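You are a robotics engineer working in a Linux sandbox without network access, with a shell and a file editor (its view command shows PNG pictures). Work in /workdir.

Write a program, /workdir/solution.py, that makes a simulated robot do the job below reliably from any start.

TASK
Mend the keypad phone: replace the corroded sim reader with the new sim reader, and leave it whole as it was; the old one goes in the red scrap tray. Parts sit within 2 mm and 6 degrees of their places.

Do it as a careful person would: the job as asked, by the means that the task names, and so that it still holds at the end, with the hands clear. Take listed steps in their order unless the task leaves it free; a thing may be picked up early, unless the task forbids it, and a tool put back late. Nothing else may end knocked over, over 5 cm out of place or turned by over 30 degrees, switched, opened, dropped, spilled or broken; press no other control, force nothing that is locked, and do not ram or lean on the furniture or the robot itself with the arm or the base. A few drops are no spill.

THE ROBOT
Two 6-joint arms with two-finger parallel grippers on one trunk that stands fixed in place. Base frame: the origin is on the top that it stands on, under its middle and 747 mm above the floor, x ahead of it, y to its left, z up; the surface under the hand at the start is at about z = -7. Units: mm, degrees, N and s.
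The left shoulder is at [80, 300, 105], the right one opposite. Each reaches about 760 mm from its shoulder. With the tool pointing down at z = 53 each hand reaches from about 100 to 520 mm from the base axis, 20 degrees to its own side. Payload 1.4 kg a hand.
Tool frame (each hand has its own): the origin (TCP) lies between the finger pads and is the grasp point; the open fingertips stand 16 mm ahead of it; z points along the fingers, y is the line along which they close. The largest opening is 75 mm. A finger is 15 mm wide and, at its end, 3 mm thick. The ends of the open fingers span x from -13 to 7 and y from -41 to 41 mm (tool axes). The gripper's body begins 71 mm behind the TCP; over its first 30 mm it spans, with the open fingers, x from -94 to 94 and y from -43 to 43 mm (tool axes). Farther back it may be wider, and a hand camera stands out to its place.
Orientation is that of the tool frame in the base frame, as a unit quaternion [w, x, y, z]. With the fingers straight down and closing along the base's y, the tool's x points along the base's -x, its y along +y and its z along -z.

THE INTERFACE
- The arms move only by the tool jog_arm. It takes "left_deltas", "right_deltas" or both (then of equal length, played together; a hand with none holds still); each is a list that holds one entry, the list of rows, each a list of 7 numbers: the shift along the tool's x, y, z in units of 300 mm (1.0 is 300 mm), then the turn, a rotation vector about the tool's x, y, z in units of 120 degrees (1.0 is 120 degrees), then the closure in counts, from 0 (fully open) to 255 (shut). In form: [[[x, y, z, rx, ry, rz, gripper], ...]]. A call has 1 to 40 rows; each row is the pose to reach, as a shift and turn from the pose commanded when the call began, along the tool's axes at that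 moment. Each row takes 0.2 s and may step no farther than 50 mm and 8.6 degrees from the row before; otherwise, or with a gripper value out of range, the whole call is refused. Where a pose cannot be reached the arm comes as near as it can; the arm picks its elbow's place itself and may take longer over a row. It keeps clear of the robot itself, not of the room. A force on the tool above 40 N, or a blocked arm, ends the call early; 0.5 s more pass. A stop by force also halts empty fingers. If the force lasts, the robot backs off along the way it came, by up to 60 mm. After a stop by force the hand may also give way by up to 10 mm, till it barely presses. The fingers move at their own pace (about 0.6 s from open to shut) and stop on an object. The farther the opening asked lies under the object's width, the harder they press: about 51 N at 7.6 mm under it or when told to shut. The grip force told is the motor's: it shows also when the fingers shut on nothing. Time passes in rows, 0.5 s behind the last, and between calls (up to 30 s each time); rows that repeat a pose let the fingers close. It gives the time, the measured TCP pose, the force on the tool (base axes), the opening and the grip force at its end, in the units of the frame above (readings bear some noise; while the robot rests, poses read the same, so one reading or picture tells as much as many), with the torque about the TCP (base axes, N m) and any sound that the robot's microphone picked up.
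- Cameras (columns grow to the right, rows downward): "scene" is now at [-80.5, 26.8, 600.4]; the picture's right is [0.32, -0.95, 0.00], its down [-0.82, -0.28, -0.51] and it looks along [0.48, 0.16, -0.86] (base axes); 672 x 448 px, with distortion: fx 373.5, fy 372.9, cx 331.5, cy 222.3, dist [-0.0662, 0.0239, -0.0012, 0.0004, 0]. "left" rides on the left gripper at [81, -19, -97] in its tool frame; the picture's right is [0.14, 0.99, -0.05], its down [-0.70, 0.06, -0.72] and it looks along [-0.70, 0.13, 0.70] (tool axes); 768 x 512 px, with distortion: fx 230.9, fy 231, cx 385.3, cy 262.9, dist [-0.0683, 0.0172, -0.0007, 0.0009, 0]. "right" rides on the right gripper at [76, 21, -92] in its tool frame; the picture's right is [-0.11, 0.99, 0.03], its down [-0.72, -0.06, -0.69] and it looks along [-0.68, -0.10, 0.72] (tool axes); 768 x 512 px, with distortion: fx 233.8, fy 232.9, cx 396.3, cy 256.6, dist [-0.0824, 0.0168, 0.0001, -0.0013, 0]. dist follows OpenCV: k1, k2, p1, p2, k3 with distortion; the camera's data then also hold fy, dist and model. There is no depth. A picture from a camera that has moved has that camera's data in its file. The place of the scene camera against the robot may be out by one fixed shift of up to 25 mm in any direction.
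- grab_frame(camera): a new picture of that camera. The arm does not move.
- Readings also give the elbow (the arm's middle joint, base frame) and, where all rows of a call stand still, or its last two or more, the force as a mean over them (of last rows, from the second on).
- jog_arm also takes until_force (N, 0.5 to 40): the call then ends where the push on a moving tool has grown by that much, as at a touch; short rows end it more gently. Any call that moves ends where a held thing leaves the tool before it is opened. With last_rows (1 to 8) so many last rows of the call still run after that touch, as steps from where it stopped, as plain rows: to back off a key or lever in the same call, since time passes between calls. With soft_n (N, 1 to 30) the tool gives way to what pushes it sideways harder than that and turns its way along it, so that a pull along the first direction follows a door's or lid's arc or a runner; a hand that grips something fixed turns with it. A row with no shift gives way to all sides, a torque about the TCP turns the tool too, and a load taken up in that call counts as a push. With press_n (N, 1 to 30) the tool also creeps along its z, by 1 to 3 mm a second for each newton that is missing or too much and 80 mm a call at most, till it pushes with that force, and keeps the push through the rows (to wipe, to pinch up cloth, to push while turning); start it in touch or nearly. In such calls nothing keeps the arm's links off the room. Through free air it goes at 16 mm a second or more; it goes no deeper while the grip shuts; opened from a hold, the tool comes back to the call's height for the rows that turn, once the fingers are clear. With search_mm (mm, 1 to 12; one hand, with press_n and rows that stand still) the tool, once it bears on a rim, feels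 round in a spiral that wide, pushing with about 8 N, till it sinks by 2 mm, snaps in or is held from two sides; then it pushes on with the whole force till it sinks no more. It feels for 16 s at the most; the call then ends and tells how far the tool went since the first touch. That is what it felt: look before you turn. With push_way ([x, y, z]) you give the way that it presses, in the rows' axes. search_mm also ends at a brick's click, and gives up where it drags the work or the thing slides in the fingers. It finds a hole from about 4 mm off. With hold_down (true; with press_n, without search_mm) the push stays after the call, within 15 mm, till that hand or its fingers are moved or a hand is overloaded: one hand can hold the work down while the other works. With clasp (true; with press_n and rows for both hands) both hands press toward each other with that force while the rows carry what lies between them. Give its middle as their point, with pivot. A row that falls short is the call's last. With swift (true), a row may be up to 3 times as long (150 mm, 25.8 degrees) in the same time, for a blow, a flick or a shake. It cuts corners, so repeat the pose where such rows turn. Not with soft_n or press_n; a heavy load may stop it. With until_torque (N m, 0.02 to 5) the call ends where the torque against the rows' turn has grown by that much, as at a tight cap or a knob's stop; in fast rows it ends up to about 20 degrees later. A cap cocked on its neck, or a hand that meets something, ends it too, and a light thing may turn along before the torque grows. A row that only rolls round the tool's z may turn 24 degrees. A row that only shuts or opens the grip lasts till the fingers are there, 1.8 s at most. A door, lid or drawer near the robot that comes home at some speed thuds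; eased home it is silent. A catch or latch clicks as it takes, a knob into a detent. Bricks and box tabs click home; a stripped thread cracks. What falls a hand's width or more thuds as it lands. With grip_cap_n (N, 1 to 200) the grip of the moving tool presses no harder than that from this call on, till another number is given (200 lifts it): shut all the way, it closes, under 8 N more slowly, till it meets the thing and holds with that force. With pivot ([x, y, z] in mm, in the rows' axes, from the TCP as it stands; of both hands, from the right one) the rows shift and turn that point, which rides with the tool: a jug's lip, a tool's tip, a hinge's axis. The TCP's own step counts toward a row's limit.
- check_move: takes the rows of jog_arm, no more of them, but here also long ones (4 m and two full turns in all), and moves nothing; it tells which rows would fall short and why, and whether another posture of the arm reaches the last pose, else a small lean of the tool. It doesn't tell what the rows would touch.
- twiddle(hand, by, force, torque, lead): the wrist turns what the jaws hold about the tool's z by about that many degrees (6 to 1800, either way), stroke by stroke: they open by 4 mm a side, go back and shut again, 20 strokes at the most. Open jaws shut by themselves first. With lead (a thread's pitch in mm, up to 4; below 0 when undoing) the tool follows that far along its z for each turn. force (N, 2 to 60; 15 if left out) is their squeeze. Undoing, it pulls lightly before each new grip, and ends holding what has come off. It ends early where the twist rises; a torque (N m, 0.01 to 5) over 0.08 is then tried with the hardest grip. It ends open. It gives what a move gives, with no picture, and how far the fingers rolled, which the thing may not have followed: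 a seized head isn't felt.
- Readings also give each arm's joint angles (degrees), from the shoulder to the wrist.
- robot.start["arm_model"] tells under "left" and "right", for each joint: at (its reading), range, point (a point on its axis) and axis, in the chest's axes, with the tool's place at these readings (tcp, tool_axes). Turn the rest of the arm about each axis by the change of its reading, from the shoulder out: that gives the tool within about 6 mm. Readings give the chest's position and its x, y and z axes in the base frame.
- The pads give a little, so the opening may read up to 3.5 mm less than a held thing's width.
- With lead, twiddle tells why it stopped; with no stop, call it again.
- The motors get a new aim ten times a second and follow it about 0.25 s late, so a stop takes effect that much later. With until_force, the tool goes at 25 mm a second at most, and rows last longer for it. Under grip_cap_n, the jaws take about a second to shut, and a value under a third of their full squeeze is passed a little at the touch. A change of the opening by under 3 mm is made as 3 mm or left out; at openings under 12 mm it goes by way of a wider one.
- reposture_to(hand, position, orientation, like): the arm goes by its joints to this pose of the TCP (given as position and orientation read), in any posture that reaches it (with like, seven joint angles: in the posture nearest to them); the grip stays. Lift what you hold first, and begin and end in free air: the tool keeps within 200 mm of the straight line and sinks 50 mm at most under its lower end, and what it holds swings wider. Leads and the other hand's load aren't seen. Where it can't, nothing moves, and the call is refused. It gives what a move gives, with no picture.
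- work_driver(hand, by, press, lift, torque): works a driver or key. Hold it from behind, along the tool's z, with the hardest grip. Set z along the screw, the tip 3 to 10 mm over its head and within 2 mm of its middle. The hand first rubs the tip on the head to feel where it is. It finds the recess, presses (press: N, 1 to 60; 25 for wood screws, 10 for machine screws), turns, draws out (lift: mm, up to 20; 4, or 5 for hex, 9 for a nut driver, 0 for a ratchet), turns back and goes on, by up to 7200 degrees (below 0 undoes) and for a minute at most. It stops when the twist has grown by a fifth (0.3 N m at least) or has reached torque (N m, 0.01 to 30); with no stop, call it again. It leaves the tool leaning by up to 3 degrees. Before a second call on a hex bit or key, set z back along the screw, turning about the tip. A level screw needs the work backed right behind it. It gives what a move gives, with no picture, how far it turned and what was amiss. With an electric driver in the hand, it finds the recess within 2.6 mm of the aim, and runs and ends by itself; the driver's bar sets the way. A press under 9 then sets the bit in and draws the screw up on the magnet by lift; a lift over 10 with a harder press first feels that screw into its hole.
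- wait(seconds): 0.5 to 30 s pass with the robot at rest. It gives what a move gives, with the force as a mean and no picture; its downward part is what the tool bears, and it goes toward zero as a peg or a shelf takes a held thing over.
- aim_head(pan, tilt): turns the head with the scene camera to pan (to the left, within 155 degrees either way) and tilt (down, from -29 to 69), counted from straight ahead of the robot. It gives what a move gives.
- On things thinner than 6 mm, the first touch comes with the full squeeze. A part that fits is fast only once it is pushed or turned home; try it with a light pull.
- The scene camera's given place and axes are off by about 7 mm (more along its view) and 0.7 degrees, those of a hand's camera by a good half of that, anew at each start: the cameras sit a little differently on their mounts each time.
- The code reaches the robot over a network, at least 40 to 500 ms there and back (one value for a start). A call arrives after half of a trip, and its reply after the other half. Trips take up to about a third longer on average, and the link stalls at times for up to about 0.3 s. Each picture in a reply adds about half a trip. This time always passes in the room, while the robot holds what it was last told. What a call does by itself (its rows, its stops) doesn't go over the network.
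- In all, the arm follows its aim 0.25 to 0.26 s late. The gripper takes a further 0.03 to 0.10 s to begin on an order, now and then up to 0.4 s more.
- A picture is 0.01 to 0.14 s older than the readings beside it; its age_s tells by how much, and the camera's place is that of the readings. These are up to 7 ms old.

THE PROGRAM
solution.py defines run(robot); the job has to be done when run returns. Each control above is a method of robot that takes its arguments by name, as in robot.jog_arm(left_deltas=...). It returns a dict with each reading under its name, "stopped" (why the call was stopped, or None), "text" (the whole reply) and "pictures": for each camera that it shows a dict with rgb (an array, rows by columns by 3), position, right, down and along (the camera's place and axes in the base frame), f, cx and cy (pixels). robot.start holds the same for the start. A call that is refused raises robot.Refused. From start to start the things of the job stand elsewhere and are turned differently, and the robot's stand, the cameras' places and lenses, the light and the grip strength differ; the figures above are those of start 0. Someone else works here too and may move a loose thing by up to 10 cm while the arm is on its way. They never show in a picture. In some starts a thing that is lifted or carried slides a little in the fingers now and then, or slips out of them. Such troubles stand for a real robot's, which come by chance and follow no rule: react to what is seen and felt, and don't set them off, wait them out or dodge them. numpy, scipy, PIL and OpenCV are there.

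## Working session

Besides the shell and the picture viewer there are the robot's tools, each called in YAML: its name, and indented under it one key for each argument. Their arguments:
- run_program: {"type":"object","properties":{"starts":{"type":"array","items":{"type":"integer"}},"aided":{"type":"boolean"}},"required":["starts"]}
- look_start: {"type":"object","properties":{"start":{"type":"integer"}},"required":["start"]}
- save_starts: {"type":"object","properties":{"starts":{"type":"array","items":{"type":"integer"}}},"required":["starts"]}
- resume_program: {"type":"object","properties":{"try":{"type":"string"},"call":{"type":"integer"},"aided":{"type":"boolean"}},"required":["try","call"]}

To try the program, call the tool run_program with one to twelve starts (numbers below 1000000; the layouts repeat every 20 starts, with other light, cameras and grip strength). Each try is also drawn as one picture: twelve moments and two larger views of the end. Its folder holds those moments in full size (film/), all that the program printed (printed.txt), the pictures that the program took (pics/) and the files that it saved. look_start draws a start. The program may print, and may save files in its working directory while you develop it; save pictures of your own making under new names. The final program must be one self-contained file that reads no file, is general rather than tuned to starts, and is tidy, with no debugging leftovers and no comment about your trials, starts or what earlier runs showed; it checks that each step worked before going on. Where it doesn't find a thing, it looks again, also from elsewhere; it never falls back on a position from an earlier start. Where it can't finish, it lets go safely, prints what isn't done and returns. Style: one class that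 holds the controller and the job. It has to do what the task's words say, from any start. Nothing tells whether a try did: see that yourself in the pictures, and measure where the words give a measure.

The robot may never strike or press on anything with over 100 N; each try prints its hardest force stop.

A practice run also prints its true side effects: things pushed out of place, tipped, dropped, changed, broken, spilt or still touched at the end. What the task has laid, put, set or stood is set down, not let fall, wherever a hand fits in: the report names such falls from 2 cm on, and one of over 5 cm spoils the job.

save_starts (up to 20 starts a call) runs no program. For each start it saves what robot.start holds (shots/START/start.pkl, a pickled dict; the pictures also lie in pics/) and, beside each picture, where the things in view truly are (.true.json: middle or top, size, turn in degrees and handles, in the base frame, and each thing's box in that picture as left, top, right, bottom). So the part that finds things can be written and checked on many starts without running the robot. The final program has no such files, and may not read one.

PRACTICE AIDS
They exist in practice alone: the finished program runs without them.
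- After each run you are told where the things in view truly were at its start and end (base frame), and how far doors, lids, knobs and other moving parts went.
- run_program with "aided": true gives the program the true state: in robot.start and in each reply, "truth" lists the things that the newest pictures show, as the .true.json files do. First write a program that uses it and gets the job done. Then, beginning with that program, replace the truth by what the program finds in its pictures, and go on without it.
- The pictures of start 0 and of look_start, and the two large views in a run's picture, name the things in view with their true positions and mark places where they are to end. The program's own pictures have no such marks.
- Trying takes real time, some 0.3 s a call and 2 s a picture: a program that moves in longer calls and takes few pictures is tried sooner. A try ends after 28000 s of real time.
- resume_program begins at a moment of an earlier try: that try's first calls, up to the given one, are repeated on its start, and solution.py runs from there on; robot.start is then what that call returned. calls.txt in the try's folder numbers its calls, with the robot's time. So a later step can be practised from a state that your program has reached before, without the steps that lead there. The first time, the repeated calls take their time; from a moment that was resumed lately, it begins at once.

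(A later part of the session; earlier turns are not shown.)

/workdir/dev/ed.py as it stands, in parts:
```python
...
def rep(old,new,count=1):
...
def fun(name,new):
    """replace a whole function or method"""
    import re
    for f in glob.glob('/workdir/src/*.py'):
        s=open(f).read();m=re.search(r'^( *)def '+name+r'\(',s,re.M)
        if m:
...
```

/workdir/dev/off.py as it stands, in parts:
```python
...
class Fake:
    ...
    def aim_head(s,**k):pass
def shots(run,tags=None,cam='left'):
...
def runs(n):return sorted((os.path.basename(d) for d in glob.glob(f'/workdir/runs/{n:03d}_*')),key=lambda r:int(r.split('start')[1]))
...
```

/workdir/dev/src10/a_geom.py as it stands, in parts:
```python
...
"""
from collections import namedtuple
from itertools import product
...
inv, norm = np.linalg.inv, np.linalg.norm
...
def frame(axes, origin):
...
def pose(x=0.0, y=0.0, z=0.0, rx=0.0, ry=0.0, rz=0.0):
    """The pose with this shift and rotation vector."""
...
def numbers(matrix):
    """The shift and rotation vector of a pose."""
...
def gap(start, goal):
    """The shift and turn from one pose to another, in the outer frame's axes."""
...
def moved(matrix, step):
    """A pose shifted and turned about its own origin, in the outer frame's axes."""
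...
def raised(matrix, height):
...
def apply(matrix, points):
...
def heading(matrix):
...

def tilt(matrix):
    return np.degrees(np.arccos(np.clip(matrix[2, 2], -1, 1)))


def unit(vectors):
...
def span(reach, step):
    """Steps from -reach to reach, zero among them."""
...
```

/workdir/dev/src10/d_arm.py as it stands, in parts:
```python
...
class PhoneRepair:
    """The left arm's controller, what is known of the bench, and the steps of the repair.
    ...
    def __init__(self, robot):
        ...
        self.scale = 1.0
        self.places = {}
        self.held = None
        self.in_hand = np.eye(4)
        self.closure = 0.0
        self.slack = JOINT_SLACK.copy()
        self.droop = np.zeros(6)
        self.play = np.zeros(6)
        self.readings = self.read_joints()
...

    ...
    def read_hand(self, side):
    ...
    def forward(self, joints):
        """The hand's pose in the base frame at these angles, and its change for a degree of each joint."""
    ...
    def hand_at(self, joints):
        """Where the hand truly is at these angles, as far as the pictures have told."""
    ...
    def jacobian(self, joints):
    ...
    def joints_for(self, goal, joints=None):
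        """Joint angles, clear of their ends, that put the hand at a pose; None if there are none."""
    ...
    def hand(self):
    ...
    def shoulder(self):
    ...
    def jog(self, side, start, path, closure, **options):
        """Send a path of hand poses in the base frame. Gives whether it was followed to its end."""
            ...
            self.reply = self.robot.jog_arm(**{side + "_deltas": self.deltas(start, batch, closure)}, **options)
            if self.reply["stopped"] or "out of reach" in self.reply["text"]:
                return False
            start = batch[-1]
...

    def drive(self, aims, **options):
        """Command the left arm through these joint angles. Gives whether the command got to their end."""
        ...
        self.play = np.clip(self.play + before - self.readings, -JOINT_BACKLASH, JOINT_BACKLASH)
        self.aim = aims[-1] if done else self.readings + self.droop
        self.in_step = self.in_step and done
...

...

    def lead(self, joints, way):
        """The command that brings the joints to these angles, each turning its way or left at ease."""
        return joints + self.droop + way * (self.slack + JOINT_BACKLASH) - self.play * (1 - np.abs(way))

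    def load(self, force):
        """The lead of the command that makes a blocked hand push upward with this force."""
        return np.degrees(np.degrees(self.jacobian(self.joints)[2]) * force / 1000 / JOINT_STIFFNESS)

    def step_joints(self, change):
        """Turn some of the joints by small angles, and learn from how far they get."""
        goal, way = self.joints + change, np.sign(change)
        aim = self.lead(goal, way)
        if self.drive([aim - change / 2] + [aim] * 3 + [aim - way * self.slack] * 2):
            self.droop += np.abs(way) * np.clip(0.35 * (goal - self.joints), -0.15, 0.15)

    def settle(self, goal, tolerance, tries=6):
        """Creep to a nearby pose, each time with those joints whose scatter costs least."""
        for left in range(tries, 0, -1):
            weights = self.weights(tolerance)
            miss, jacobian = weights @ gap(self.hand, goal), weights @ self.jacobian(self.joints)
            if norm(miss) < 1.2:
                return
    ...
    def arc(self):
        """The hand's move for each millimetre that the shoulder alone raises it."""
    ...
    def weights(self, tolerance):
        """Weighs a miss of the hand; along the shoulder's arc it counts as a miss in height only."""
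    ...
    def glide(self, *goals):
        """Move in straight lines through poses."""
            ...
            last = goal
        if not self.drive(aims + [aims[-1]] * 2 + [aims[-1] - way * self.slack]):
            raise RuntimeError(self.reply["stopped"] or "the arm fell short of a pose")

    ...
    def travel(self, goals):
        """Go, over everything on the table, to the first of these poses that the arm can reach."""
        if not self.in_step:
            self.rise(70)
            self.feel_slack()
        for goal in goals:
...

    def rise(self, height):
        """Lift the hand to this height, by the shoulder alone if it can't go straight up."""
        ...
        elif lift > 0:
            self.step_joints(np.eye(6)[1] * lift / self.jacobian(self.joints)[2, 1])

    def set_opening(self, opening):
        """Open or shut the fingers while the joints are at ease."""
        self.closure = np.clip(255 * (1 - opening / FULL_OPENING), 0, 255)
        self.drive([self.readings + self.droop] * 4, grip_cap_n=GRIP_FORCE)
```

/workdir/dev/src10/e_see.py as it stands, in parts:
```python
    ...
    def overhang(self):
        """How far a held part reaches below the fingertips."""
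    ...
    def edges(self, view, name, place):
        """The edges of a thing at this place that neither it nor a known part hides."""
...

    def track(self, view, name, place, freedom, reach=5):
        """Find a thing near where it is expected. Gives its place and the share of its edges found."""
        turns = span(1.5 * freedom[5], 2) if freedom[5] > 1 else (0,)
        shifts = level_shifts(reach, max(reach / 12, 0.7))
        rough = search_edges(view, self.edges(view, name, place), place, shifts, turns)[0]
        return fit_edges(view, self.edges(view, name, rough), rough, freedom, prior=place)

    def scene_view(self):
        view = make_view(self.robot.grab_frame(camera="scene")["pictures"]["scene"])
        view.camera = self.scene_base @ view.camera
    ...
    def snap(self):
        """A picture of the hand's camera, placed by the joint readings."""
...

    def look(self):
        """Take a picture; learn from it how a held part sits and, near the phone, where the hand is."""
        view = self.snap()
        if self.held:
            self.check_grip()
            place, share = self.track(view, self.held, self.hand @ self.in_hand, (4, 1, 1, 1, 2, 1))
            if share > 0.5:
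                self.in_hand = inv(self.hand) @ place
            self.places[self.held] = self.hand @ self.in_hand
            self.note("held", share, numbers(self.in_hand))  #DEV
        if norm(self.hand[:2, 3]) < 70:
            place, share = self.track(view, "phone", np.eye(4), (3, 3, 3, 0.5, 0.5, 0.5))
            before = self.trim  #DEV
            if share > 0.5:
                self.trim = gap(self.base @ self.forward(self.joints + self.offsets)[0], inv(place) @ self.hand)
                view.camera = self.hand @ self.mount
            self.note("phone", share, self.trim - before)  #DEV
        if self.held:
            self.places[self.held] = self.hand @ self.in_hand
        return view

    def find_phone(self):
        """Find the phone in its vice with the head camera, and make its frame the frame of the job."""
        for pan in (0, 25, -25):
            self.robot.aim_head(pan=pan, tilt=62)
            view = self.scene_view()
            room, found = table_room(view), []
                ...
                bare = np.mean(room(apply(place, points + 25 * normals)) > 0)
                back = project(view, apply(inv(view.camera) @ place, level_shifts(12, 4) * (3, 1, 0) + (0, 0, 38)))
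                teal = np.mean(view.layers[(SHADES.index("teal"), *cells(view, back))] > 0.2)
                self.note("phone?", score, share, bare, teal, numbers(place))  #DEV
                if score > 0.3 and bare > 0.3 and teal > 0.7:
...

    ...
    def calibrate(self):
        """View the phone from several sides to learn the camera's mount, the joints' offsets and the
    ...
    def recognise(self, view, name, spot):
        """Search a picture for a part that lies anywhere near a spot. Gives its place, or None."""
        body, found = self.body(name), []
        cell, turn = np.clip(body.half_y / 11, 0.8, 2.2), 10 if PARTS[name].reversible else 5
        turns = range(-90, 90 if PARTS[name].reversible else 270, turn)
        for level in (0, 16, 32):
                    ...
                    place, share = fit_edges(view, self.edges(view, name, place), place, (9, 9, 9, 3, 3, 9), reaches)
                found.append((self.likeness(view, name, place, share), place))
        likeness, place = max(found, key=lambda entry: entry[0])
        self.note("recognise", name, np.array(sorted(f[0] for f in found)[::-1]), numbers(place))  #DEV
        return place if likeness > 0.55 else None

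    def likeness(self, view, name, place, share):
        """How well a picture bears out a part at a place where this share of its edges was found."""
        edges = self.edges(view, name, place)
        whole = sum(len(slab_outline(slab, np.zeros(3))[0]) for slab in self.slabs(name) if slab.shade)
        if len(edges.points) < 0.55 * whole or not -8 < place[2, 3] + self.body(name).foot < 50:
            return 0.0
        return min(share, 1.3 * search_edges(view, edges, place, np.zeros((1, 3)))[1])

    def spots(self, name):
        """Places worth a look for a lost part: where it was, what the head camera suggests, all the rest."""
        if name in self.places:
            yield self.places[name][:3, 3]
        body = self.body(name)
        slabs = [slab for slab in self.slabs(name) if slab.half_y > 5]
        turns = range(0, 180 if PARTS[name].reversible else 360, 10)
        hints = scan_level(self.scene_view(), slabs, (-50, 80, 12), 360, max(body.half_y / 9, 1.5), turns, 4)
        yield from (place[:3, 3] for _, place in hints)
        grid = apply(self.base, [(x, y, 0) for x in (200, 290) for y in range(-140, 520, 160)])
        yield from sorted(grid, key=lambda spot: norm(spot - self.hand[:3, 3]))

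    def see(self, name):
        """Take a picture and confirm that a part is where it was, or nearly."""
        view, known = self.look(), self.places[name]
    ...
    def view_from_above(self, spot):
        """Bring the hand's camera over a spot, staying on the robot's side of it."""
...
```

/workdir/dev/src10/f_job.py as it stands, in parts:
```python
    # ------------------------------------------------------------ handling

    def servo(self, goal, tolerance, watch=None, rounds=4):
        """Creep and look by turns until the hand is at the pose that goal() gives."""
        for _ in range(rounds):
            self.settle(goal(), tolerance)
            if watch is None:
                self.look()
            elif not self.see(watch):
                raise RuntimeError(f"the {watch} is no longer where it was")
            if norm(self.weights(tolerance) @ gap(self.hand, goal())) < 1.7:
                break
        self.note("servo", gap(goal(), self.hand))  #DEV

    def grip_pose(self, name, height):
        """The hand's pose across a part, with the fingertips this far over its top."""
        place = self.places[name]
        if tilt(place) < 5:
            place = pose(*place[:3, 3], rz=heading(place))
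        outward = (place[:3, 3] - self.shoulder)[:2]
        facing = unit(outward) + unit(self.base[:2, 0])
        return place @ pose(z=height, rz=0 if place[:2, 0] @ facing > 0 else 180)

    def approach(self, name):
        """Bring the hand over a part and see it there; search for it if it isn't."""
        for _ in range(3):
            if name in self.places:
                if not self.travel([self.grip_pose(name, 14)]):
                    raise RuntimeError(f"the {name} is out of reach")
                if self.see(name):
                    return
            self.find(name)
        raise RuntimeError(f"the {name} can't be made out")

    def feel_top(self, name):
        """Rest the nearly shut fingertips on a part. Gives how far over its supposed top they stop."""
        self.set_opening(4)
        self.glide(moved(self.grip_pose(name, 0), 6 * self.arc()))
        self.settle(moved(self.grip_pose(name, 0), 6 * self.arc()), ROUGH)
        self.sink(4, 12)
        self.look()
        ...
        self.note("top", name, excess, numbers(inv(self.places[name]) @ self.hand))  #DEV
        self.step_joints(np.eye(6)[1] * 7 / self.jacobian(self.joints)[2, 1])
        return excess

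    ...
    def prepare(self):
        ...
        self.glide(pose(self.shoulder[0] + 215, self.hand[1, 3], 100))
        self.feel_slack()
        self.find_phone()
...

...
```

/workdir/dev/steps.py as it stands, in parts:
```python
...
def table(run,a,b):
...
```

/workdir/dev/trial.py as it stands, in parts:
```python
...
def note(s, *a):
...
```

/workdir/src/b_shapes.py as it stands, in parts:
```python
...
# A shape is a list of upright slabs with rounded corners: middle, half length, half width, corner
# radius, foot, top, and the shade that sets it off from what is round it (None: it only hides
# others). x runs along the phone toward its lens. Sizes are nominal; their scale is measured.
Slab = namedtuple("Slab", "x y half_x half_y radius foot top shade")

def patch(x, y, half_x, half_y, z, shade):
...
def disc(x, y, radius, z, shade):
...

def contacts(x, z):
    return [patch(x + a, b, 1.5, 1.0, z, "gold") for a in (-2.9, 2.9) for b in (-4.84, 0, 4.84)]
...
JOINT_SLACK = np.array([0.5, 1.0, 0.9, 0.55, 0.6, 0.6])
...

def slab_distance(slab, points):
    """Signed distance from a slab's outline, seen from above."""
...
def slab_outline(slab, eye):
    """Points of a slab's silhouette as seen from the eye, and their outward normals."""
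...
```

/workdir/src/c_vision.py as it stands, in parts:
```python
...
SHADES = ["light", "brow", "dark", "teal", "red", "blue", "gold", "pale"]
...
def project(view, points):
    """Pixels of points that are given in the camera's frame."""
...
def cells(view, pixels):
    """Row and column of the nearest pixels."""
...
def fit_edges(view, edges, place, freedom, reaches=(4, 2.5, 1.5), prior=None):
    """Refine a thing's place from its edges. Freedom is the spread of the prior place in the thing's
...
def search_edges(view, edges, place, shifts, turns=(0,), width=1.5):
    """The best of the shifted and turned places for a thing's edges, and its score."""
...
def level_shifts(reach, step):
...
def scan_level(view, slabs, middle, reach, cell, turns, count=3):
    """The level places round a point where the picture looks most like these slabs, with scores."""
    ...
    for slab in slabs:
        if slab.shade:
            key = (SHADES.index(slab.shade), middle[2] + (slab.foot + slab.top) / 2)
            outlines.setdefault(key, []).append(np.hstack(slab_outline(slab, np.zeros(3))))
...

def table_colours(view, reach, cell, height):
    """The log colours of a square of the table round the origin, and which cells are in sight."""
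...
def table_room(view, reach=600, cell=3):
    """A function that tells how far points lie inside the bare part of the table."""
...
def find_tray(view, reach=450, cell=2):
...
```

```bash
cd /workdir && cat > /tmp/e.py <<'EOF'
from ed import *
import re
s=open('src/b_shapes.py').read()
a=s.index('def contacts(');b=s.index('def slab_distance')
s=s[:a]+'''def contacts(x, z, pitch_x, pitch_y, half_x, half_y):
    return [patch(x + a * pitch_x, b * pitch_y, half_x, half_y, z, "gold") for a in (-0.5, 0.5) for b in (-1, 0, 1)]


def shell(z):
    return [Slab(0, 0, 55.2, 24.25, 9, z - 12.4, z - 0.8, "teal"), Slab(0, 0, 55.2, 24.25, 9, z - 0.7, z - 0.7, "brow"),
            Slab(0, 0, 54.1, 23.15, 8, z, z, "brow")]


# The phone's origin is on the table under its middle. A part's origin is the middle of its top,
# and its first slab is its body.
VICE = [Slab(0, 0, 85.1, 33.8, 6, 0, 7.65, "dark"), Slab(0, 0, 7.9, 47.5, 2, 0, 1.8, "dark"),
        Slab(0, 0, 66, 16, 1, 8, 24.5, None), Slab(-74, 0, 11, 6, 1, 10, 23, None)]
SHAPES = {
    "closed phone": [*VICE, Slab(0, 0, 53, 22, 9, 8, 26, None), *shell(38.6)],
    "phone": [*VICE, Slab(0, 0, 55, 24, 9, 8, 26.2, None), Slab(34, 0, 16, 20, 4, 26, 35.5, None),
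              Slab(-46, 0, 5, 19, 4, 26, 35.5, None), patch(-62.2, 0, 4.8, 15.8, 24.6, "light"),
              *(disc(0, y, 3.6, 3.6, "light") for y in (-39.8, 39.8)),
              *(disc(x, y, 1.35, 36.7, "light") for x in (-46.95, 21.4, 44.6) for y in (-15.5, 15.5)),
              disc(42.7, 0, 4.3, 36.75, "light"), disc(42.7, 0, 2.35, 36.8, "dark"),
              disc(27.2, 0, 7.2, 36.7, "light"), *contacts(-13.5, 27.5, 5.8, 4.84, 1.5, 1.0)],
    "cover": [*shell(0), disc(42.9, 0, 4.35, -0.1, "dark")],
    "battery": [Slab(0, 0, 25.55, 16.3, 0.6, -4.7, 0, "pale"), patch(0, 0, 25.45, 16.2, 0, "brow"),
                patch(21.3, 0, 4.05, 15.8, 0.2, "blue")],
    "old reader": [Slab(0, 0, 8, 9.5, 0.3, -3.7, 0, None), patch(0, 0, 7.6, 9.1, 0.2, "pale")],
    "new reader": [Slab(0, 0, 8, 9.5, 0.3, -3.7, 0, None), patch(0, 0, 8, 9.5, 0, "pale"),
                   *contacts(0, 0.1, 6.4, 4.56, 2.0, 1.23)],
}

# Where a part sits in the phone; how deep the fingers take it; how far it sinks from the rim of its
# seat; how high over its seat it may rest till it is pressed; whether it snaps in (those that don't
# are the same end for end); the share of its edges that must show, and of its top that is teal.
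Part = namedtuple("Part", "seat_x seat_z grip_depth pocket rest snaps likeness teal")
PARTS = {
    "cover": Part(0, 38.6, 7, 10.5, 3, True, 0.5, (0.4, 1)),
    "battery": Part(-13.3, 36.65, 4, 3, 2.5, True, 0.55, (0, 0.45)),
    "old reader": Part(-13.5, 31.1, 2.6, 1.7, 1.1, False, 0.5, (0.1, 0.9)),
    "new reader": Part(-13.5, 31.1, 2.3, 1.7, 1.1, False, 0.7, (0, 0.08)),
}
COVER_GRIP_WIDTH = 48.15

# The hand's frame: origin between the fingertips, x away from its camera, z up along the fingers.
TOOL_TO_HAND = pose(z=16, ry=180)
# Cross sections of a finger: height, least x, greatest x, thickness.
FINGER = [(0, -6.2, 5.2, 2.9), (20, -6.4, 23, 6.3), (45, -7, 55, 20), (76, -7, 75, 40)]
FULL_OPENING = 75.0
GRIP_FORCE = 30
CARRY_HEIGHT = 46
TOUCH_GIVE = 0.55
# Tolerances of the hand's pose, in x, y, z and about them.
ROUGH = (0.9, 0.9, 1.0, 1.2, 1.2, 1.2)
AT_DEPTH = (1.0, 1.0, 0.45, 1.0, 1.2, 1.5)
CENTRED = (0.8, 0.3, 1.5, 1.0, 1.5, 1.0)
JOINTS = [0, 1, 3, 4, 5, 6]
SHOULDER, ELBOW = np.eye(6)[1:3]
JOINT_FRICTION = np.array([0.5, 0.45, 0.95, 0.55, 0.65, 0.6])
JOINT_BACKLASH = np.array([0.18, 0.04, 0.04, 0.08, 0.04, 0.06])
JOINT_SCATTER = np.array([0.12, 0.14, 0.18, 0.11, 0.09, 0.13])
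JOINT_STIFFNESS = np.array([80.0, 80.0, 80.0, 40.0, 15.0, 15.0])


'''+s[b:]
s=s.replace('''(None: it only hides
# others). x runs along the phone toward its lens. Sizes are nominal; their scale is measured.''','''(None: it only hides
# others; "brow": the light top against its own side). x runs along the phone toward its lens.
# Sizes are nominal; their scale is measured.''')
open('src/b_shapes.py','w').write(s)
rep('''        if slab.shade:
            key =''','''        if slab.shade not in (None, "brow"):
            key =''')

# ---- arm
rep('''        self.in_hand = np.eye(4)
        self.closure = 0.0
        self.slack = JOINT_SLACK.copy()
        self.droop = np.zeros(6)
''','''        self.grip = np.eye(4)
        self.in_hand = np.eye(4)
        self.latched = False
        self.closure = 0.0
        self.friction = JOINT_FRICTION
        self.boost = np.zeros((3, 6))
''')
rep('''        self.places = {}
''','''        self.places = {}
        self.last_seen = {}
        self.tray = None
''')
rep('''            if self.reply["stopped"] or "out of reach" in self.reply["text"]:
''','''            for sound in re.findall(r"\\b(snap|pop)\\b", self.reply["text"]):
                self.latched = sound == "snap"
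            if self.reply["stopped"] or "out of reach" in self.reply["text"]:
''')
rep('from collections import','import re\nfrom collections import')
rep('''self.aim = aims[-1] if done else self.readings + self.droop''','''self.aim = aims[-1] if done else self.readings''')
fun('feel_slack','''
    def slack(self, joints):
        """How far each joint trails its command. The shoulder's friction grows with the arm's reach."""
        return self.friction + SHOULDER * norm((self.hand_at(joints)[:3, 3] - self.shoulder)[:2]) / 500

    def feel_slack(self):
        """Rock the joints in free air to learn how far they trail the command, and where that lies."""
        middle, slack, lags = self.aim, self.slack(self.joints), []
        swing = np.array([1, 1, -1, -1, 1, 1]) * (slack + 1.2)
        for sign in (1, -1, 1, -1):
            self.drive([middle + sign * swing * share for share in (0.3, 0.55, 0.75, 0.9, 1, 1, 1)])
            lags.append(self.aim - self.readings)
        self.friction = self.friction + np.abs(lags[0] - lags[1] + lags[2] - lags[3]) / 4 - slack
        self.aim = self.aim - np.mean(lags, axis=0)
        self.in_step = True
        self.note("slack", self.friction, np.mean(lags, axis=0))  #DEV
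''')
fun('lead','''
    def lead(self, joints, way):
        """The command that brings the joints to these angles, each turning its way or left at ease."""
        return joints + way * (self.slack(joints) + JOINT_BACKLASH) - self.play * (1 - np.abs(way))
''')
fun('load','''
    def load(self, force):
        """The lead of the command that makes a blocked hand push upward with this force. The shoulder
        drives; the other joints only hold against it."""
        lead = np.degrees(np.degrees(self.jacobian(self.joints)[2]) * force / 1000 / JOINT_STIFFNESS)
        return np.sign(lead) * np.maximum(np.abs(lead) + self.slack(self.joints) * (1.4 * SHOULDER - 0.4), 0)
''')
fun('step_joints','''
    def step_joints(self, change):
        """Turn some of the joints by small angles, and learn from how far they get. The shoulder and
        the elbow stick, so they take a run-up from above."""
        goal = self.joints + change
        run_up = (SHOULDER + ELBOW) * (change != 0) * (np.abs(change) < 0.55) * (0.9 - change)
        aims = [self.lead(self.joints - run_up, -np.sign(run_up))] * 3 if run_up.any() else []
        way = np.sign(change + run_up).astype(int)
        aim, boost = self.lead(goal, way), self.boost[way, range(6)]
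        aims += [aim + way * boost - (change + run_up) * share for share in (0.5, 0, 0, 0)]
        if self.drive(aims + [aim - way * self.slack(goal)] * 2):
            self.boost[way, range(6)] = np.clip(boost + 0.6 * way * (goal - self.joints), -0.6, 0.6)
''')
fun('sink','''
    def lift(self, height):
        """Raise the hand by the shoulder alone."""
        self.step_joints(SHOULDER * height / self.jacobian(self.joints)[2, 1])

    def sink(self, expected, most):
        """Lower the hand by the shoulder alone, which keeps it on a known arc, until it rests lightly
        on something. Gives whether it does."""
        start, height = self.joints, self.hand[2, 3]
        rate = -self.jacobian(start)[2, 1]
        turned, stall = 0.0, 0.3 + rate / 10
        for turn in np.arange(expected / rate + stall / 2, most / rate + 1.5 * stall, 0.55 * stall):
            ramp = np.linspace(turned, turn, int((turn - turned) * rate / 2.5) + 2)[1:]
            if not self.drive([self.lead(start + SHOULDER * angle, SHOULDER) for angle in (*ramp, turn, turn)]):
                raise RuntimeError(self.reply["stopped"] or "the arm fell short of a pose")
            if turn - (height - self.hand[2, 3]) / rate > stall:
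                return True
            turned = turn
        return False
''')
rep('''        if not self.drive(aims + [aims[-1]] * 2 + [aims[-1] - way * self.slack]):''','''        self.boost[:, 1:3] = 0
        if not self.drive(aims + [aims[-1]] * 2 + [aims[-1] - way * self.slack(joints)]):''')
rep('''            self.rise(70)
''','''            self.rise(CARRY_HEIGHT + 12)
''')
rep('''            self.step_joints(np.eye(6)[1] * lift / self.jacobian(self.joints)[2, 1])
''','''            self.lift(lift)
''')
rep('''self.drive([self.readings + self.droop] * 4, grip''','''self.drive([self.readings] * 4, grip''')

# ---- seeing
fun('track','''
    def track(self, view, name, place, freedom, reach=5):
        """Find a thing near where it is expected. Gives its place and the share of its edges found."""
        turns = span(1.5 * freedom[5], 2) if freedom[5] > 1 else (0,)
        shifts = level_shifts(reach, max(reach / 12, 0.7))
        rough = search_edges(view, self.edges(view, name, place), place, shifts, turns)[0]
        return max((fit_edges(view, self.edges(view, name, start), start, freedom, prior=place)
                    for start in (rough, place)), key=lambda fit: fit[1])
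''')
fun('look','''
    def look(self):
        """Take a picture; learn from it how a held part sits and, near the phone, where the hand is."""
        view = self.snap()
        if self.held:
            self.see_held(view)
        if norm(self.hand[:2, 3]) < 70:
            place, share = self.track(view, "phone", np.eye(4), (3, 3, 3, 0.5, 0.5, 0.5))
            before = self.trim  #DEV
            if share > 0.5:
                self.trim = gap(self.base @ self.forward(self.joints + self.offsets)[0], inv(place) @ self.hand)
                view.camera = self.hand @ self.mount
            self.note("phone", share, self.trim - before)  #DEV
        if self.held:
            self.places[self.held] = self.hand @ self.in_hand
        return view

    def see_held(self, view):
        """Learn how the held part sits, which may have slid since it was gripped."""
        self.check_grip()
        place, share = self.track(view, self.held, self.hand @ self.grip, (3, 0.4, 0.5, 0.4, 1.5, 0.5), 7)
        if share > 0.45:
            self.in_hand = inv(self.hand) @ place
        self.places[self.held] = self.hand @ self.in_hand
        self.note("held", share, numbers(self.in_hand), "free", numbers(inv(self.hand) @ self.track(view, self.held, place, (5, 5, 5, 1, 6, 2), 1)[0]))  #DEV
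''')
rep('''10 if PARTS[name].reversible else 5
        turns = range(-90, 90 if PARTS[name].reversible else 270, turn)''','''5 if PARTS[name].snaps else 10
        turns = range(-90, 270 if PARTS[name].snaps else 90, turn)''')
rep('''return place if likeness > 0.55 else None''','''return place if likeness > PARTS[name].likeness else None''')
fun('likeness','''
    def likeness(self, view, name, place, share):
        """How well a picture bears out a part at a place where this share of its edges was found."""
        edges, (least, most) = self.edges(view, name, place), PARTS[name].teal
        whole = sum(len(slab_outline(slab, np.zeros(3))[0]) for slab in self.slabs(name) if slab.shade)
        if (len(edges.points) < 0.55 * whole or not -8 < place[2, 3] + self.body(name).foot < 50
                or not least <= teal_share(view, self.body(name), place) <= most):
            return 0.0
        return min(share, 1.3 * search_edges(view, edges, place, np.zeros((1, 3)))[1])
''')
rep('''def table_colours(''','''def teal_share(view, slab, place):
    """How much of a slab's top looks teal."""
    face = level_shifts(0.8, 0.1) * (slab.half_x, slab.half_y, 0) + (slab.x, slab.y, slab.top)
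    pixels = project(view, apply(inv(view.camera) @ place, face))
    return np.mean(view.layers[(SHADES.index("teal"), *cells(view, pixels))] > 0.2)


def table_colours(''')
rep('''                back = project(view, apply(inv(view.camera) @ place, level_shifts(12, 4) * (3, 1, 0) + (0, 0, 38)))
                teal = np.mean(view.layers[(SHADES.index("teal"), *cells(view, back))] > 0.2)
''','''                teal = teal_share(view, self.body("cover"), place @ self.seat("cover"))
''')
fun('spots','''
    def spots(self, name):
        """Places worth a look for a lost part: where it was, what the head camera suggests, all the rest."""
        if name in self.last_seen:
            yield self.last_seen[name]
        slabs = [slab for slab in self.slabs(name) if slab.half_y > 5]
        turns = range(0, 360 if PARTS[name].snaps else 180, 10)
        others = [np.eye(4), *self.places.values()]
        for _, hint in scan_level(self.scene_view(), slabs, (-50, 80, 12), 360, max(slabs[0].half_y / 9, 1.5), turns, 6):
            if min(norm((hint - other)[:2, 3]) for other in others) > 75:
                yield hint[:3, 3]
        grid = apply(self.base, [(x, y, 0) for x in (200, 290) for y in range(-140, 520, 160)])
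        yield from sorted(grid, key=lambda spot: norm(spot - self.hand[:3, 3]))
''')
fun('see','''
    def off_seat(self, name):
        """How far a part lies from its seat: the distance, and the turn as the shift of its ends."""
        miss = gap(self.seat(name), self.places[name] if PARTS[name].snaps else facing_away(self.places[name]))
        return norm(miss[:3]) + np.radians(norm(miss[3:])) * self.body(name).half_x / 2

    def see(self, name):
        """Take a picture and confirm that a part is where it was, or nearly."""
        view, known = self.look(), self.places[name]
        freedom = (2, 2, 0.3, 0.5, 0.5, 3) if self.off_seat(name) < 1.5 else (5, 5, 3, 1.5, 1.5, 5)
        place, share = self.track(view, name, known, freedom)
        likeness = self.likeness(view, name, place, share)
        self.note("see", name, share, likeness, teal_share(view, self.body(name), place), numbers(place), gap(known, place))  #DEV
        if likeness > PARTS[name].likeness:
            self.places[name] = place
        return likeness > PARTS[name].likeness
''')
rep('''def tilt(matrix):''','''def facing_away(matrix):
    """A pose, turned end for end if its x points backward."""
    return matrix @ pose(rz=180 * (matrix[0, 0] < 0))


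def tilt(matrix):''')
fun('find','''
    def forget(self, name):
        if name in self.places:
            self.last_seen[name] = self.places.pop(name)[:3, 3]

    def find(self, name):
        """Look for a part in one place after another."""
        self.forget(name)
        self.rise(CARRY_HEIGHT)
        self.set_opening(FULL_OPENING)
        for spot in self.spots(name):
            if self.view_from_above(spot):
                place = self.recognise(self.look(), name, spot)
                if place is not None:
                    self.places[name] = place
                    return
        raise RuntimeError(f"the {name} was not found")
''')
open('src/f_job.py','w').write('''    # ------------------------------------------------------------ handling

    def servo(self, goal, tolerance):
        """Creep and look by turns until the hand is at the pose that goal() gives."""
        for _ in range(4):
            self.settle(goal(), tolerance)
            self.look()
            if norm(self.weights(tolerance) @ gap(self.hand, goal())) < 1.7:
                break
        self.note("servo", gap(goal(), self.hand))  #DEV

    def grip_pose(self, name, height):
        """The hand's pose across a part, with the fingertips this far over its top."""
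        place = self.places[name]
        if tilt(place) < 5:
            place = pose(*place[:3, 3], rz=heading(place))
        facing = unit((place[:3, 3] - self.shoulder)[:2]) + unit(self.base[:2, 0])
        return place @ pose(z=height, rz=0 if place[:2, 0] @ facing > 0 else 180)

    def over(self, goal, height):
        """The pose from which the hand comes to a goal when it sinks by this height."""
        return moved(goal, height * self.arc())

    def approach(self, name):
        """Bring the hand over a part and see it there; search for it if it isn't."""
        for _ in range(3):
            if name in self.places:
                self.set_opening(2 * self.body(name).half_y + 16)
                if not self.travel([self.grip_pose(name, 14)]):
                    raise RuntimeError(f"the {name} is out of reach")
                if self.see(name):
                    return
            self.find(name)
        raise RuntimeError(f"the {name} can't be made out")

    def rest_on(self, name, along=0.0):
        """Rest the nearly shut fingertips on a part, this far from its middle."""
        self.set_opening(4)
        start = self.over(self.grip_pose(name, 0) @ pose(along), 6)
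        self.glide(start)
        self.settle(start, (0.9, 0.9, 2, 1.2, 1.2, 3))
        if not self.sink(5, 12):
            raise RuntimeError(f"the {name} is not where it seemed")

    def feel_top(self, name):
        """Find the true height of a part by touch, and move its place along the camera's line of sight."""
        sight = (self.hand @ self.mount - self.places[name])[:3, 3]
        self.rest_on(name)
        trim = self.trim
        self.trim = trim + (0, 0, TOUCH_GIVE, 0, 0, 0)
        self.look()
        excess = apply(inv(self.places[name]), self.hand[:3, 3])[2]
        self.note("top", name, excess, numbers(inv(self.places[name]) @ self.hand))  #DEV
        self.places[name] = pose(*sight * excess / sight[2]) @ self.places[name]
        self.trim = trim
        self.lift(6)

    def check_grip(self):
        if self.held and self.opening < 2 * self.body(self.held).half_y - 4:
            raise RuntimeError(f"the {self.held} slipped out of the fingers")

    def straddle(self, name, depth):
        """Lower the open fingers beside a part, by sight."""
        self.set_opening(2 * self.body(name).half_y + 11)
        self.servo(lambda: self.grip_pose(name, -depth), ROUGH if depth > 5 else AT_DEPTH)

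    def straddle_in_rails(self, name):
        """Lower the barely open fingers beside a reader until they rest on the rails of its seat."""
        self.set_opening(2 * self.body(name).half_y + 1.9)
        self.servo(lambda: self.over(self.grip_pose(name, 0), 4), CENTRED)
        self.sink(5, 9)
        self.look()
        self.note("rails", numbers(inv(self.places[name]) @ self.hand))  #DEV

    def pick(self, name):
        """Take a part, from its seat or from where it lies."""
        self.approach(name)
        if self.off_seat(name) > 1.5:
            self.feel_top(name)
        elif name == "old reader":  #DEV
            keep = self.places[name]; self.feel_top(name); self.places[name] = keep  #DEV
        seated = self.off_seat(name) < 2.5
        width, depth = 2 * self.body(name).half_y, PARTS[name].grip_depth
        for _ in range(3):
            if seated and not PARTS[name].snaps:
                self.straddle_in_rails(name)
            else:
                self.straddle(name, depth)
            self.set_opening(0)
            self.note("grip", name, width, depth)  #DEV
            if abs(self.opening + 0.5 - width) < 0.6 + width / 25:
                break
            depth += 1 if self.opening < width else -1
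            self.set_opening(width + 11)
            self.rise(self.places[name][2, 3] + 6)
        else:
            raise RuntimeError(f"the fingers got no hold of the {name}")
        if name == "cover" and self.tray is None:
            self.set_scale(self.opening / COVER_GRIP_WIDTH)
        self.take_hold(name)
        if seated:
            self.pull()
        self.rise(CARRY_HEIGHT + self.overhang())
        self.look()

    def set_scale(self, scale):
        self.note("scale", self.scale * 100, scale * 100)  #DEV
        self.places = {name: frame(place[:3, :3], place[:3, 3] * scale / self.scale) for name, place in self.places.items()}
        self.scale = scale

    def take_hold(self, name):
        """Note how a part sits between the fingers, which have squared it up."""
        view = self.look()
        held = inv(self.hand) @ self.grip_pose(name, 0)
        x, _, z, _, pitch, _ = numbers(held)
        turned = PARTS[name].snaps and (inv(self.hand) @ self.places[name])[0, 0] < 0
        self.held = name
        self.grip = self.in_hand = pose(x, 0, z, ry=pitch) @ pose(rz=180 * turned)
        self.note("hold", numbers(held))  #DEV
        self.see_held(view)

    def pull(self):
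        """Pull harder and harder until the held part leaves its seat."""
        rest, height = self.readings, self.hand[2, 3]
        for force in range(3, 38, 3):
            self.drive([rest + self.load(force)] * 2)
            self.check_grip()
            if self.hand[2, 3] > height + 3 + force / 8:
                self.note("pulled", force)  #DEV
                return
        self.drive([self.readings] * 2)
        raise RuntimeError(f"the {self.held} does not come out")

    def press(self, most):
        """Push down harder and harder, up to this force or until a part snaps in, and ease off."""
        rest = self.readings
        for force in range(7, most + 1, 5):
            done = self.drive([rest + self.load(-force)] * 3)
            self.note("press", force)  #DEV
            if self.latched or not done:
                break
        self.drive([self.aim + (self.readings - self.aim) * share for share in (0.4, 0.7, 0.9, 0.9)])

    def release(self):
        """Open the fingers round the held part and lift them clear."""
        name, self.held = self.held, None
        self.places[name] = self.hand @ self.in_hand
        self.set_opening(2 * self.body(name).half_y + 14)
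        self.rise(self.places[name][2, 3] + 13)

    # ------------------------------------------------------------ steps

    def park(self, name):
        """Lay the held part on a bare piece of the table."""
        body, room = self.body(name), table_room(self.scene_view())
        outline = [(x, y, 0) for x in np.linspace(-body.half_x, body.half_x, 7) for y in (-body.half_y, 0, body.half_y)]
        fingers = [(x, y * (body.half_y + 12), 0) for x in (0, 25) for y in (-1, 1)]
        spots = level_shifts(300, 10)
        margin = room(spots[:, None] + np.array(outline + fingers)).min(1)
        reach = norm((spots - self.shoulder)[:, :2], axis=1)
        worth = (np.minimum(margin, 25) + np.minimum(room(spots + (100, 0, 0)), 6) - norm(spots, axis=1) / 25
                 - np.maximum(np.abs(reach - 290) - 60, 0) / 8 - np.maximum(spots[:, 0], 0) / 10)
        best = [spots[k] for k in np.argsort(-worth)[:150] if margin[k] > 5]
        if not self.travel(pose(*spot[:2], 8 - body.foot) @ inv(facing_away(self.in_hand)) for spot in best):
            raise RuntimeError(f"there is no room to lay the {name} down")
        self.look()
        if not self.sink(6, 20):
            raise RuntimeError("the table is not where it seemed")
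        self.note("parked", numbers(self.hand @ self.in_hand))  #DEV
        self.release()
        if not self.see(name):
            self.find(name)

    def spot_tray(self):
        """Find the scrap tray with the head camera."""
        for pan in (0, -35, 35):
            self.robot.aim_head(pan=pan, tilt=62)
            tray = find_tray(self.scene_view())
            if tray is not None:
                return tray
        raise RuntimeError("the scrap tray was not found")

    def reach_tray(self):
        """Bring the hand over the tray, leaning outward as far as the reach demands."""
        outward = unit((self.tray[:3, 3] - self.shoulder) * (1, 1, 0))
        spot, axis = self.tray[:3, 3] - 8 * outward + (0, 0, CARRY_HEIGHT), np.cross(outward, (0, 0, 1))
        stands = (pose(*spot, *(lean * axis)) @ pose(rz=heading(self.base) + turn)
                  for lean in range(0, 70, 6) for turn in ((0, 30) if lean < 15 else (30, 50)))
        if not self.travel(stand for stand in stands if self.joints_for(raised(stand, -30)) is not None):
            raise RuntimeError("the scrap tray is out of reach")

    def scrap(self, name):
        """Lay the held part in the red tray."""
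        self.tray = self.spot_tray()
        for _ in range(3):
            self.reach_tray()
            seen = find_tray(self.look())
            self.note("tray", numbers(self.tray), None if seen is None else numbers(seen))  #DEV
            self.tray = self.spot_tray() if seen is None else seen
            if norm((self.tray - self.hand)[:2, 3]) < 22:
                break
        else:
            raise RuntimeError("the scrap tray is not where it seemed")
        self.glide(raised(self.hand, -28))
        if not self.sink(8, 25):
            raise RuntimeError("the scrap tray's floor was not felt")
        self.note("scrapped")  #DEV
        self.release()
        self.rise(CARRY_HEIGHT)
        self.recognise(self.look(), name, self.places[name][:3, 3])  #DEV

    def lower_into_seat(self, name):
        """Line the held part up over its seat and let it sink in; try again if it lands on the rim."""
        seat, part = self.seat(name), PARTS[name]
        angle = min(30 / self.body(name).half_x, 1.2)

        def entry(height):
            return self.over(raised(seat, height) @ inv(self.in_hand), 3)

        if not self.travel([raised(entry(part.pocket), 4)]):
            raise RuntimeError("the phone is out of reach")
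        self.look()
        for left in (2, 1, 0):
            if part.pocket > 3:
                self.servo(lambda: entry(part.pocket), ROUGH)
                self.glide(entry(3))
            self.servo(lambda: entry(min(part.pocket, 3)), (0.3, 0.3, 1.2, 1.5 * angle, 1.3 * angle, angle))
            self.note("entry", name, gap(seat, self.places[name]))  #DEV
            self.sink(4, 10)
            self.look()
            self.note("sunk", name, gap(seat, self.places[name]))  #DEV
            if gap(seat, self.places[name])[2] < part.rest or not left:
                return
            self.lift(5)

    def fit(self, name):
        """Set the held part into its seat, press it home and check that it sits there."""
        part, self.latched = PARTS[name], False
        self.lower_into_seat(name)
        self.press(32 if part.snaps else 7)
        self.look()
        self.note("pressed", name, self.latched, gap(self.seat(name), self.places[name]))  #DEV
        self.release()
        self.approach(name)
        if self.off_seat(name) < 5 and not self.latched:
            for along in (0, -0.6, 0.6) if part.snaps else (0,):
                self.rest_on(name, along * self.body(name).half_x)
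                self.press(32)
                self.rise(self.places[name][2, 3] + 10)
                if self.latched:
                    break
            self.approach(name)
            self.feel_top(name)
        self.note("fitted", name, self.latched, self.off_seat(name), gap(self.seat(name), self.places[name]))  #DEV
        if not self.latched and (part.snaps or self.off_seat(name) > 1.3):
            raise RuntimeError(f"the {name} does not sit in its seat")

    def prepare(self):
        """Move the right arm out of the way, draw the left one in, and get to know the phone."""
        self.jog("right", self.read_hand("right"), [pose(260, -420, 110)], 0)
        self.glide(pose(self.shoulder[0] + 215, self.hand[1, 3], 100))
        self.feel_slack()
        self.find_phone()
        self.calibrate()
        self.places = {name: self.seat(name) for name in ("cover", "battery", "old reader")}

    def shift(self, name, put):
        """Take a part and put it somewhere, starting afresh when something goes wrong."""
        for left in range(4, -1, -1):
            try:
                if self.held is None:
                    self.pick(name)
                put(name)
                return
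            except (RuntimeError, self.robot.Refused) as trouble:
                self.note("TROUBLE", name, trouble)  #DEV
                self.recover()
                if not left:
                    raise
                print(f"Trying the {name} again: {trouble}.")

    def recover(self):
        """Let the fingers come to rest; if they turn out to be empty, the part is lost near them."""
        self.drive([self.readings] * 4)
        if self.held and self.opening < 2 * self.body(self.held).half_y - 4:
            self.places[self.held] = self.hand
            self.forget(self.held)
            self.held = None

    def withdraw(self):
        """Lay down whatever is still held, and take the hand well clear."""
        try:
            if self.held:
                self.park(self.held)
        except (RuntimeError, self.robot.Refused):
            if self.held:
                self.sink(2, 70)
                self.release()
        self.rise(110)

    def run(self):
        steps = [("cover", self.park, "take the cover off"), ("battery", self.park, "take the battery out"),
                 ("old reader", self.scrap, "scrap the old reader"), ("new reader", self.fit, "fit the new reader"),
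                 ("battery", self.fit, "put the battery back"), ("cover", self.fit, "put the cover back")]
        try:
            self.prepare()
            while steps:
                self.shift(*steps[0][:2])
                steps.pop(0)
            print("The phone is mended.")
        except (RuntimeError, self.robot.Refused) as trouble:
            print(f"Stopped: {trouble}. Not done: {', '.join(words for _, _, words in steps)}.")
        self.withdraw()


def run(robot):
    PhoneRepair(robot).run()
''')
EOF
./py.sh /tmp/e.py && grep -n "droop\|reversible\|JOINT_SLACK" src/*.py; ./build.sh
cat > dev/t5.py <<'EOF'
from off import *
for run in runs(10):
    J=shots(run);prev=None;sc={'0':.977,'3':.978,'6':.962,'9':.962}[run[-1]]
    for j in J:
        if not j.tag.startswith(('pick','park','fit','scrap')) or (run[-1]=='6' and j.i>220):continue
        j.scale=sc
        if 'cover' in j.places:j.places['cover']=raised(j.places['cover'],.7)
        if j.held:
            if prev!=j.held:
                x,_,z,_,p,_=numbers(j.in_hand);grip=pose(x,0,z+.7*(j.held=='cover')+1.9*(j.held=='new reader'),ry=p);print();print(run,j.i,j.held,numbers(grip));R=[]
            j.grip=j.in_hand=grip;N=[];j.note=lambda *a:N.append(a);j.look()
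            R.append(np.r_[N[0][1],N[0][2],N[0][4]])
        elif prev:
            R=np.array(R);print(len(R),R.mean(0));print(' ',R.std(0))
        prev=j.held
EOF
./py.sh dev/t5.py | grep -v '^$'
```

```text
1310 solution.py
010_start0 50 cover [-0.04  0.    4.1   0.    0.11  0.  ]
3 [ 0.87  0.85 -0.24  3.59  0.07  0.02  0.18  0.89 -0.23  3.47  0.14 -0.04  0.17]
  [0.03 0.08 0.01 0.29 0.12 0.18 0.03 0.13 0.02 0.41 0.24 0.22 0.03]
010_start0 93 battery [-0.8   0.    4.62  0.    0.2   0.  ]
3 [ 0.9  -0.92 -0.26  4.1   0.26  0.87  0.14 -0.68 -0.19  3.77  0.66  0.71  0.29]
  [0.03 0.15 0.09 0.12 0.09 0.59 0.11 0.27 0.14 0.29 0.13 0.7  0.15]
010_start0 197 old reader [-0.58  0.    2.54  0.   -1.15  0.  ]
3 [ 0.81 -0.71 -0.    2.53  0.04 -1.1  -0.09 -0.67 -0.    2.47  0.06 -0.92 -0.36]
  [0.03 0.05 0.   0.   0.04 0.05 0.09 0.08 0.   0.09 0.14 0.34 0.48]
010_start0 239 new reader [-0.04  0.    0.64  0.   -1.43  0.  ]
9 [ 0.99 -1.    0.33 -0.02  0.06  1.38 -0.35  1.25  0.94 -3.18  0.5   0.75 -0.44]
  [0.01 0.06 0.05 0.04 0.1  0.33 0.19 0.05 0.03 0.16 0.43 0.4  0.14]
010_start0 328 battery [-0.01  0.    6.78  0.    1.99  0.  ]
19 [ 0.88  0.06 -0.43  5.56  0.4   2.08  0.01  1.19 -0.1   3.99  1.13  1.15  0.28]
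  [0.05 0.22 0.09 0.12 0.14 0.54 0.21 0.3  0.11 0.23 0.28 0.66 0.21]
010_start0 484 cover [0.09 0.   7.4  0.   1.6  0.  ]
9 [ 0.85 -2.48 -0.02  7.38 -0.19  0.38 -0.51 -2.6  -0.02  7.41 -0.3   0.3  -0.55]
  [0.1  1.17 0.08 0.33 0.1  0.66 0.14 1.24 0.08 0.4  0.16 0.68 0.15]
010_start3 51 cover [-0.89  0.    3.36  0.    0.13  0.  ]
3 [ 0.82 -0.94 -0.18  3.49  0.13 -0.17 -0.12 -0.95 -0.18  3.49  0.21 -0.17 -0.12]
  [0.05 0.13 0.03 0.55 0.17 0.28 0.07 0.18 0.03 0.68 0.29 0.34 0.07]
010_start3 98 battery [0.12 0.   0.82 0.   0.1  0.  ]
1 [ 0.94 -0.16  0.11  0.93  0.19 -0.25  0.42 -0.25  0.08  1.06  0.42 -0.15  0.53]
  [0. 0. 0. 0. 0. 0. 0. 0. 0. 0. 0. 0. 0.]
010_start3 132 battery [-0.51  0.    3.12  0.   -0.18  0.  ]
3 [ 0.86 -1.02 -0.09  3.46 -0.12 -0.05  0.07 -1.3  -0.18  3.86 -0.17  0.23  0.01]
  [0.05 0.26 0.1  0.18 0.06 0.43 0.12 0.48 0.17 0.5  0.09 0.65 0.15]
010_start3 176 old reader [ 0.76  0.    0.75  0.   -1.08  0.  ]
3 [ 0.84  0.31 -0.    0.88  0.01 -2.71 -0.02 -0.72  0.    2.05  0.04 -5.56  0.09]
  [0.03 0.37 0.   0.11 0.03 1.36 0.09 0.8  0.   0.76 0.03 2.28 0.1 ]
010_start6 45 cover [ 0.54  0.    7.34  0.   -0.5   0.  ]
3 [ 0.85  0.83 -0.08  7.76  0.02 -0.3  -0.18  0.8  -0.08  7.81  0.02 -0.28 -0.18]
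  [0.04 0.03 0.   0.02 0.07 0.03 0.03 0.03 0.   0.04 0.09 0.03 0.03]
010_start6 86 battery [-0.1   0.    2.83  0.   -0.29  0.  ]
3 [ 0.8  -0.76 -0.11  3.19  0.08 -0.13 -0.06 -0.92 -0.14  3.39  0.11 -0.01 -0.05]
  [0.02 0.19 0.03 0.17 0.2  0.46 0.23 0.28 0.01 0.3  0.25 0.52 0.24]
010_start6 131 old reader [ 0.2   0.    0.78  0.   -0.04  0.  ]
1 [ 0.82 -0.75 -0.    1.06 -0.1  -3.9   0.21 -1.1  -0.    1.5  -0.23 -5.22  0.21]
  [0. 0. 0. 0. 0. 0. 0. 0. 0. 0. 0. 0. 0.]
010_start6 165 old reader [ 0.2   0.    1.21  0.   -4.15  0.  ]
1 [ 0.89 -0.3  -0.    1.27 -0.24 -5.48  0.49 -0.45 -0.    1.45 -0.38 -6.02  0.83]
  [0. 0. 0. 0. 0. 0. 0. 0. 0. 0. 0. 0. 0.]
010_start6 198 old reader [ 0.64  0.    1.53  0.   -4.48  0.  ]
3 [ 0.89  0.87 -0.    1.59 -0.14 -4.9   0.28  0.81 -0.    1.66 -0.28 -5.12  0.6 ]
  [0.08 0.02 0.   0.02 0.07 0.19 0.15 0.04 0.   0.06 0.09 0.29 0.27]
010_start9 48 cover [-0.38  0.    7.26  0.   -0.49  0.  ]
3 [ 0.84 -0.26 -0.17  7.14  0.2  -0.2   0.15 -0.26 -0.17  7.1   0.39 -0.23  0.15]
  [0.02 0.04 0.01 0.14 0.12 0.1  0.06 0.04 0.   0.18 0.23 0.09 0.06]
010_start9 157 battery [0.3  0.   3.76 0.   0.32 0.  ]
3 [ 0.87  0.01 -0.08  3.25  0.05  0.29  0.35  0.23  0.02  2.92  0.2   0.06  0.43]
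  [0.04 0.24 0.13 0.25 0.04 0.29 0.   0.41 0.21 0.5  0.1  0.48 0.03]
010_start9 219 old reader [-0.79  0.    1.65  0.   -0.43  0.  ]
3 [ 0.85 -1.14  0.    1.85  0.06 -2.52 -0.14 -1.75 -0.    2.66  0.12 -4.29 -0.81]
  [0.03 0.31 0.   0.09 0.02 0.99 0.04 0.5  0.   0.37 0.12 1.5  0.47]
010_start9 259 new reader [0.41 0.   1.89 0.   1.05 0.  ]
9 [ 0.98  0.9   0.08  1.06 -0.07  2.02 -0.21  3.82  1.07 -3.01  0.49 -0.59 -0.28]
  [0.04 0.1  0.07 0.11 0.12 0.61 0.26 0.18 0.1  0.15 0.68 1.   0.21]
010_start9 345 battery [-0.29  0.    5.26  0.    2.59  0.  ]
20 [ 0.88  0.05 -0.14  4.77  0.5  -2.97 -0.09  0.65  0.14  3.83  1.35 -3.95  0.34]
  [0.09 0.53 0.14 0.75 0.19 3.21 0.34 0.79 0.16 1.19 0.71 2.88 0.3 ]
010_start9 502 cover [-0.18  0.    6.13  0.    1.78  0.  ]
13 [ 0.72  0.22  0.07  6.15 -0.12  0.76 -0.04 -0.12  0.03  6.34 -0.13  0.61 -0.08]
  [0.05 0.65 0.06 0.42 0.37 0.52 0.14 1.03 0.08 0.48 0.53 0.67 0.2 ]
```

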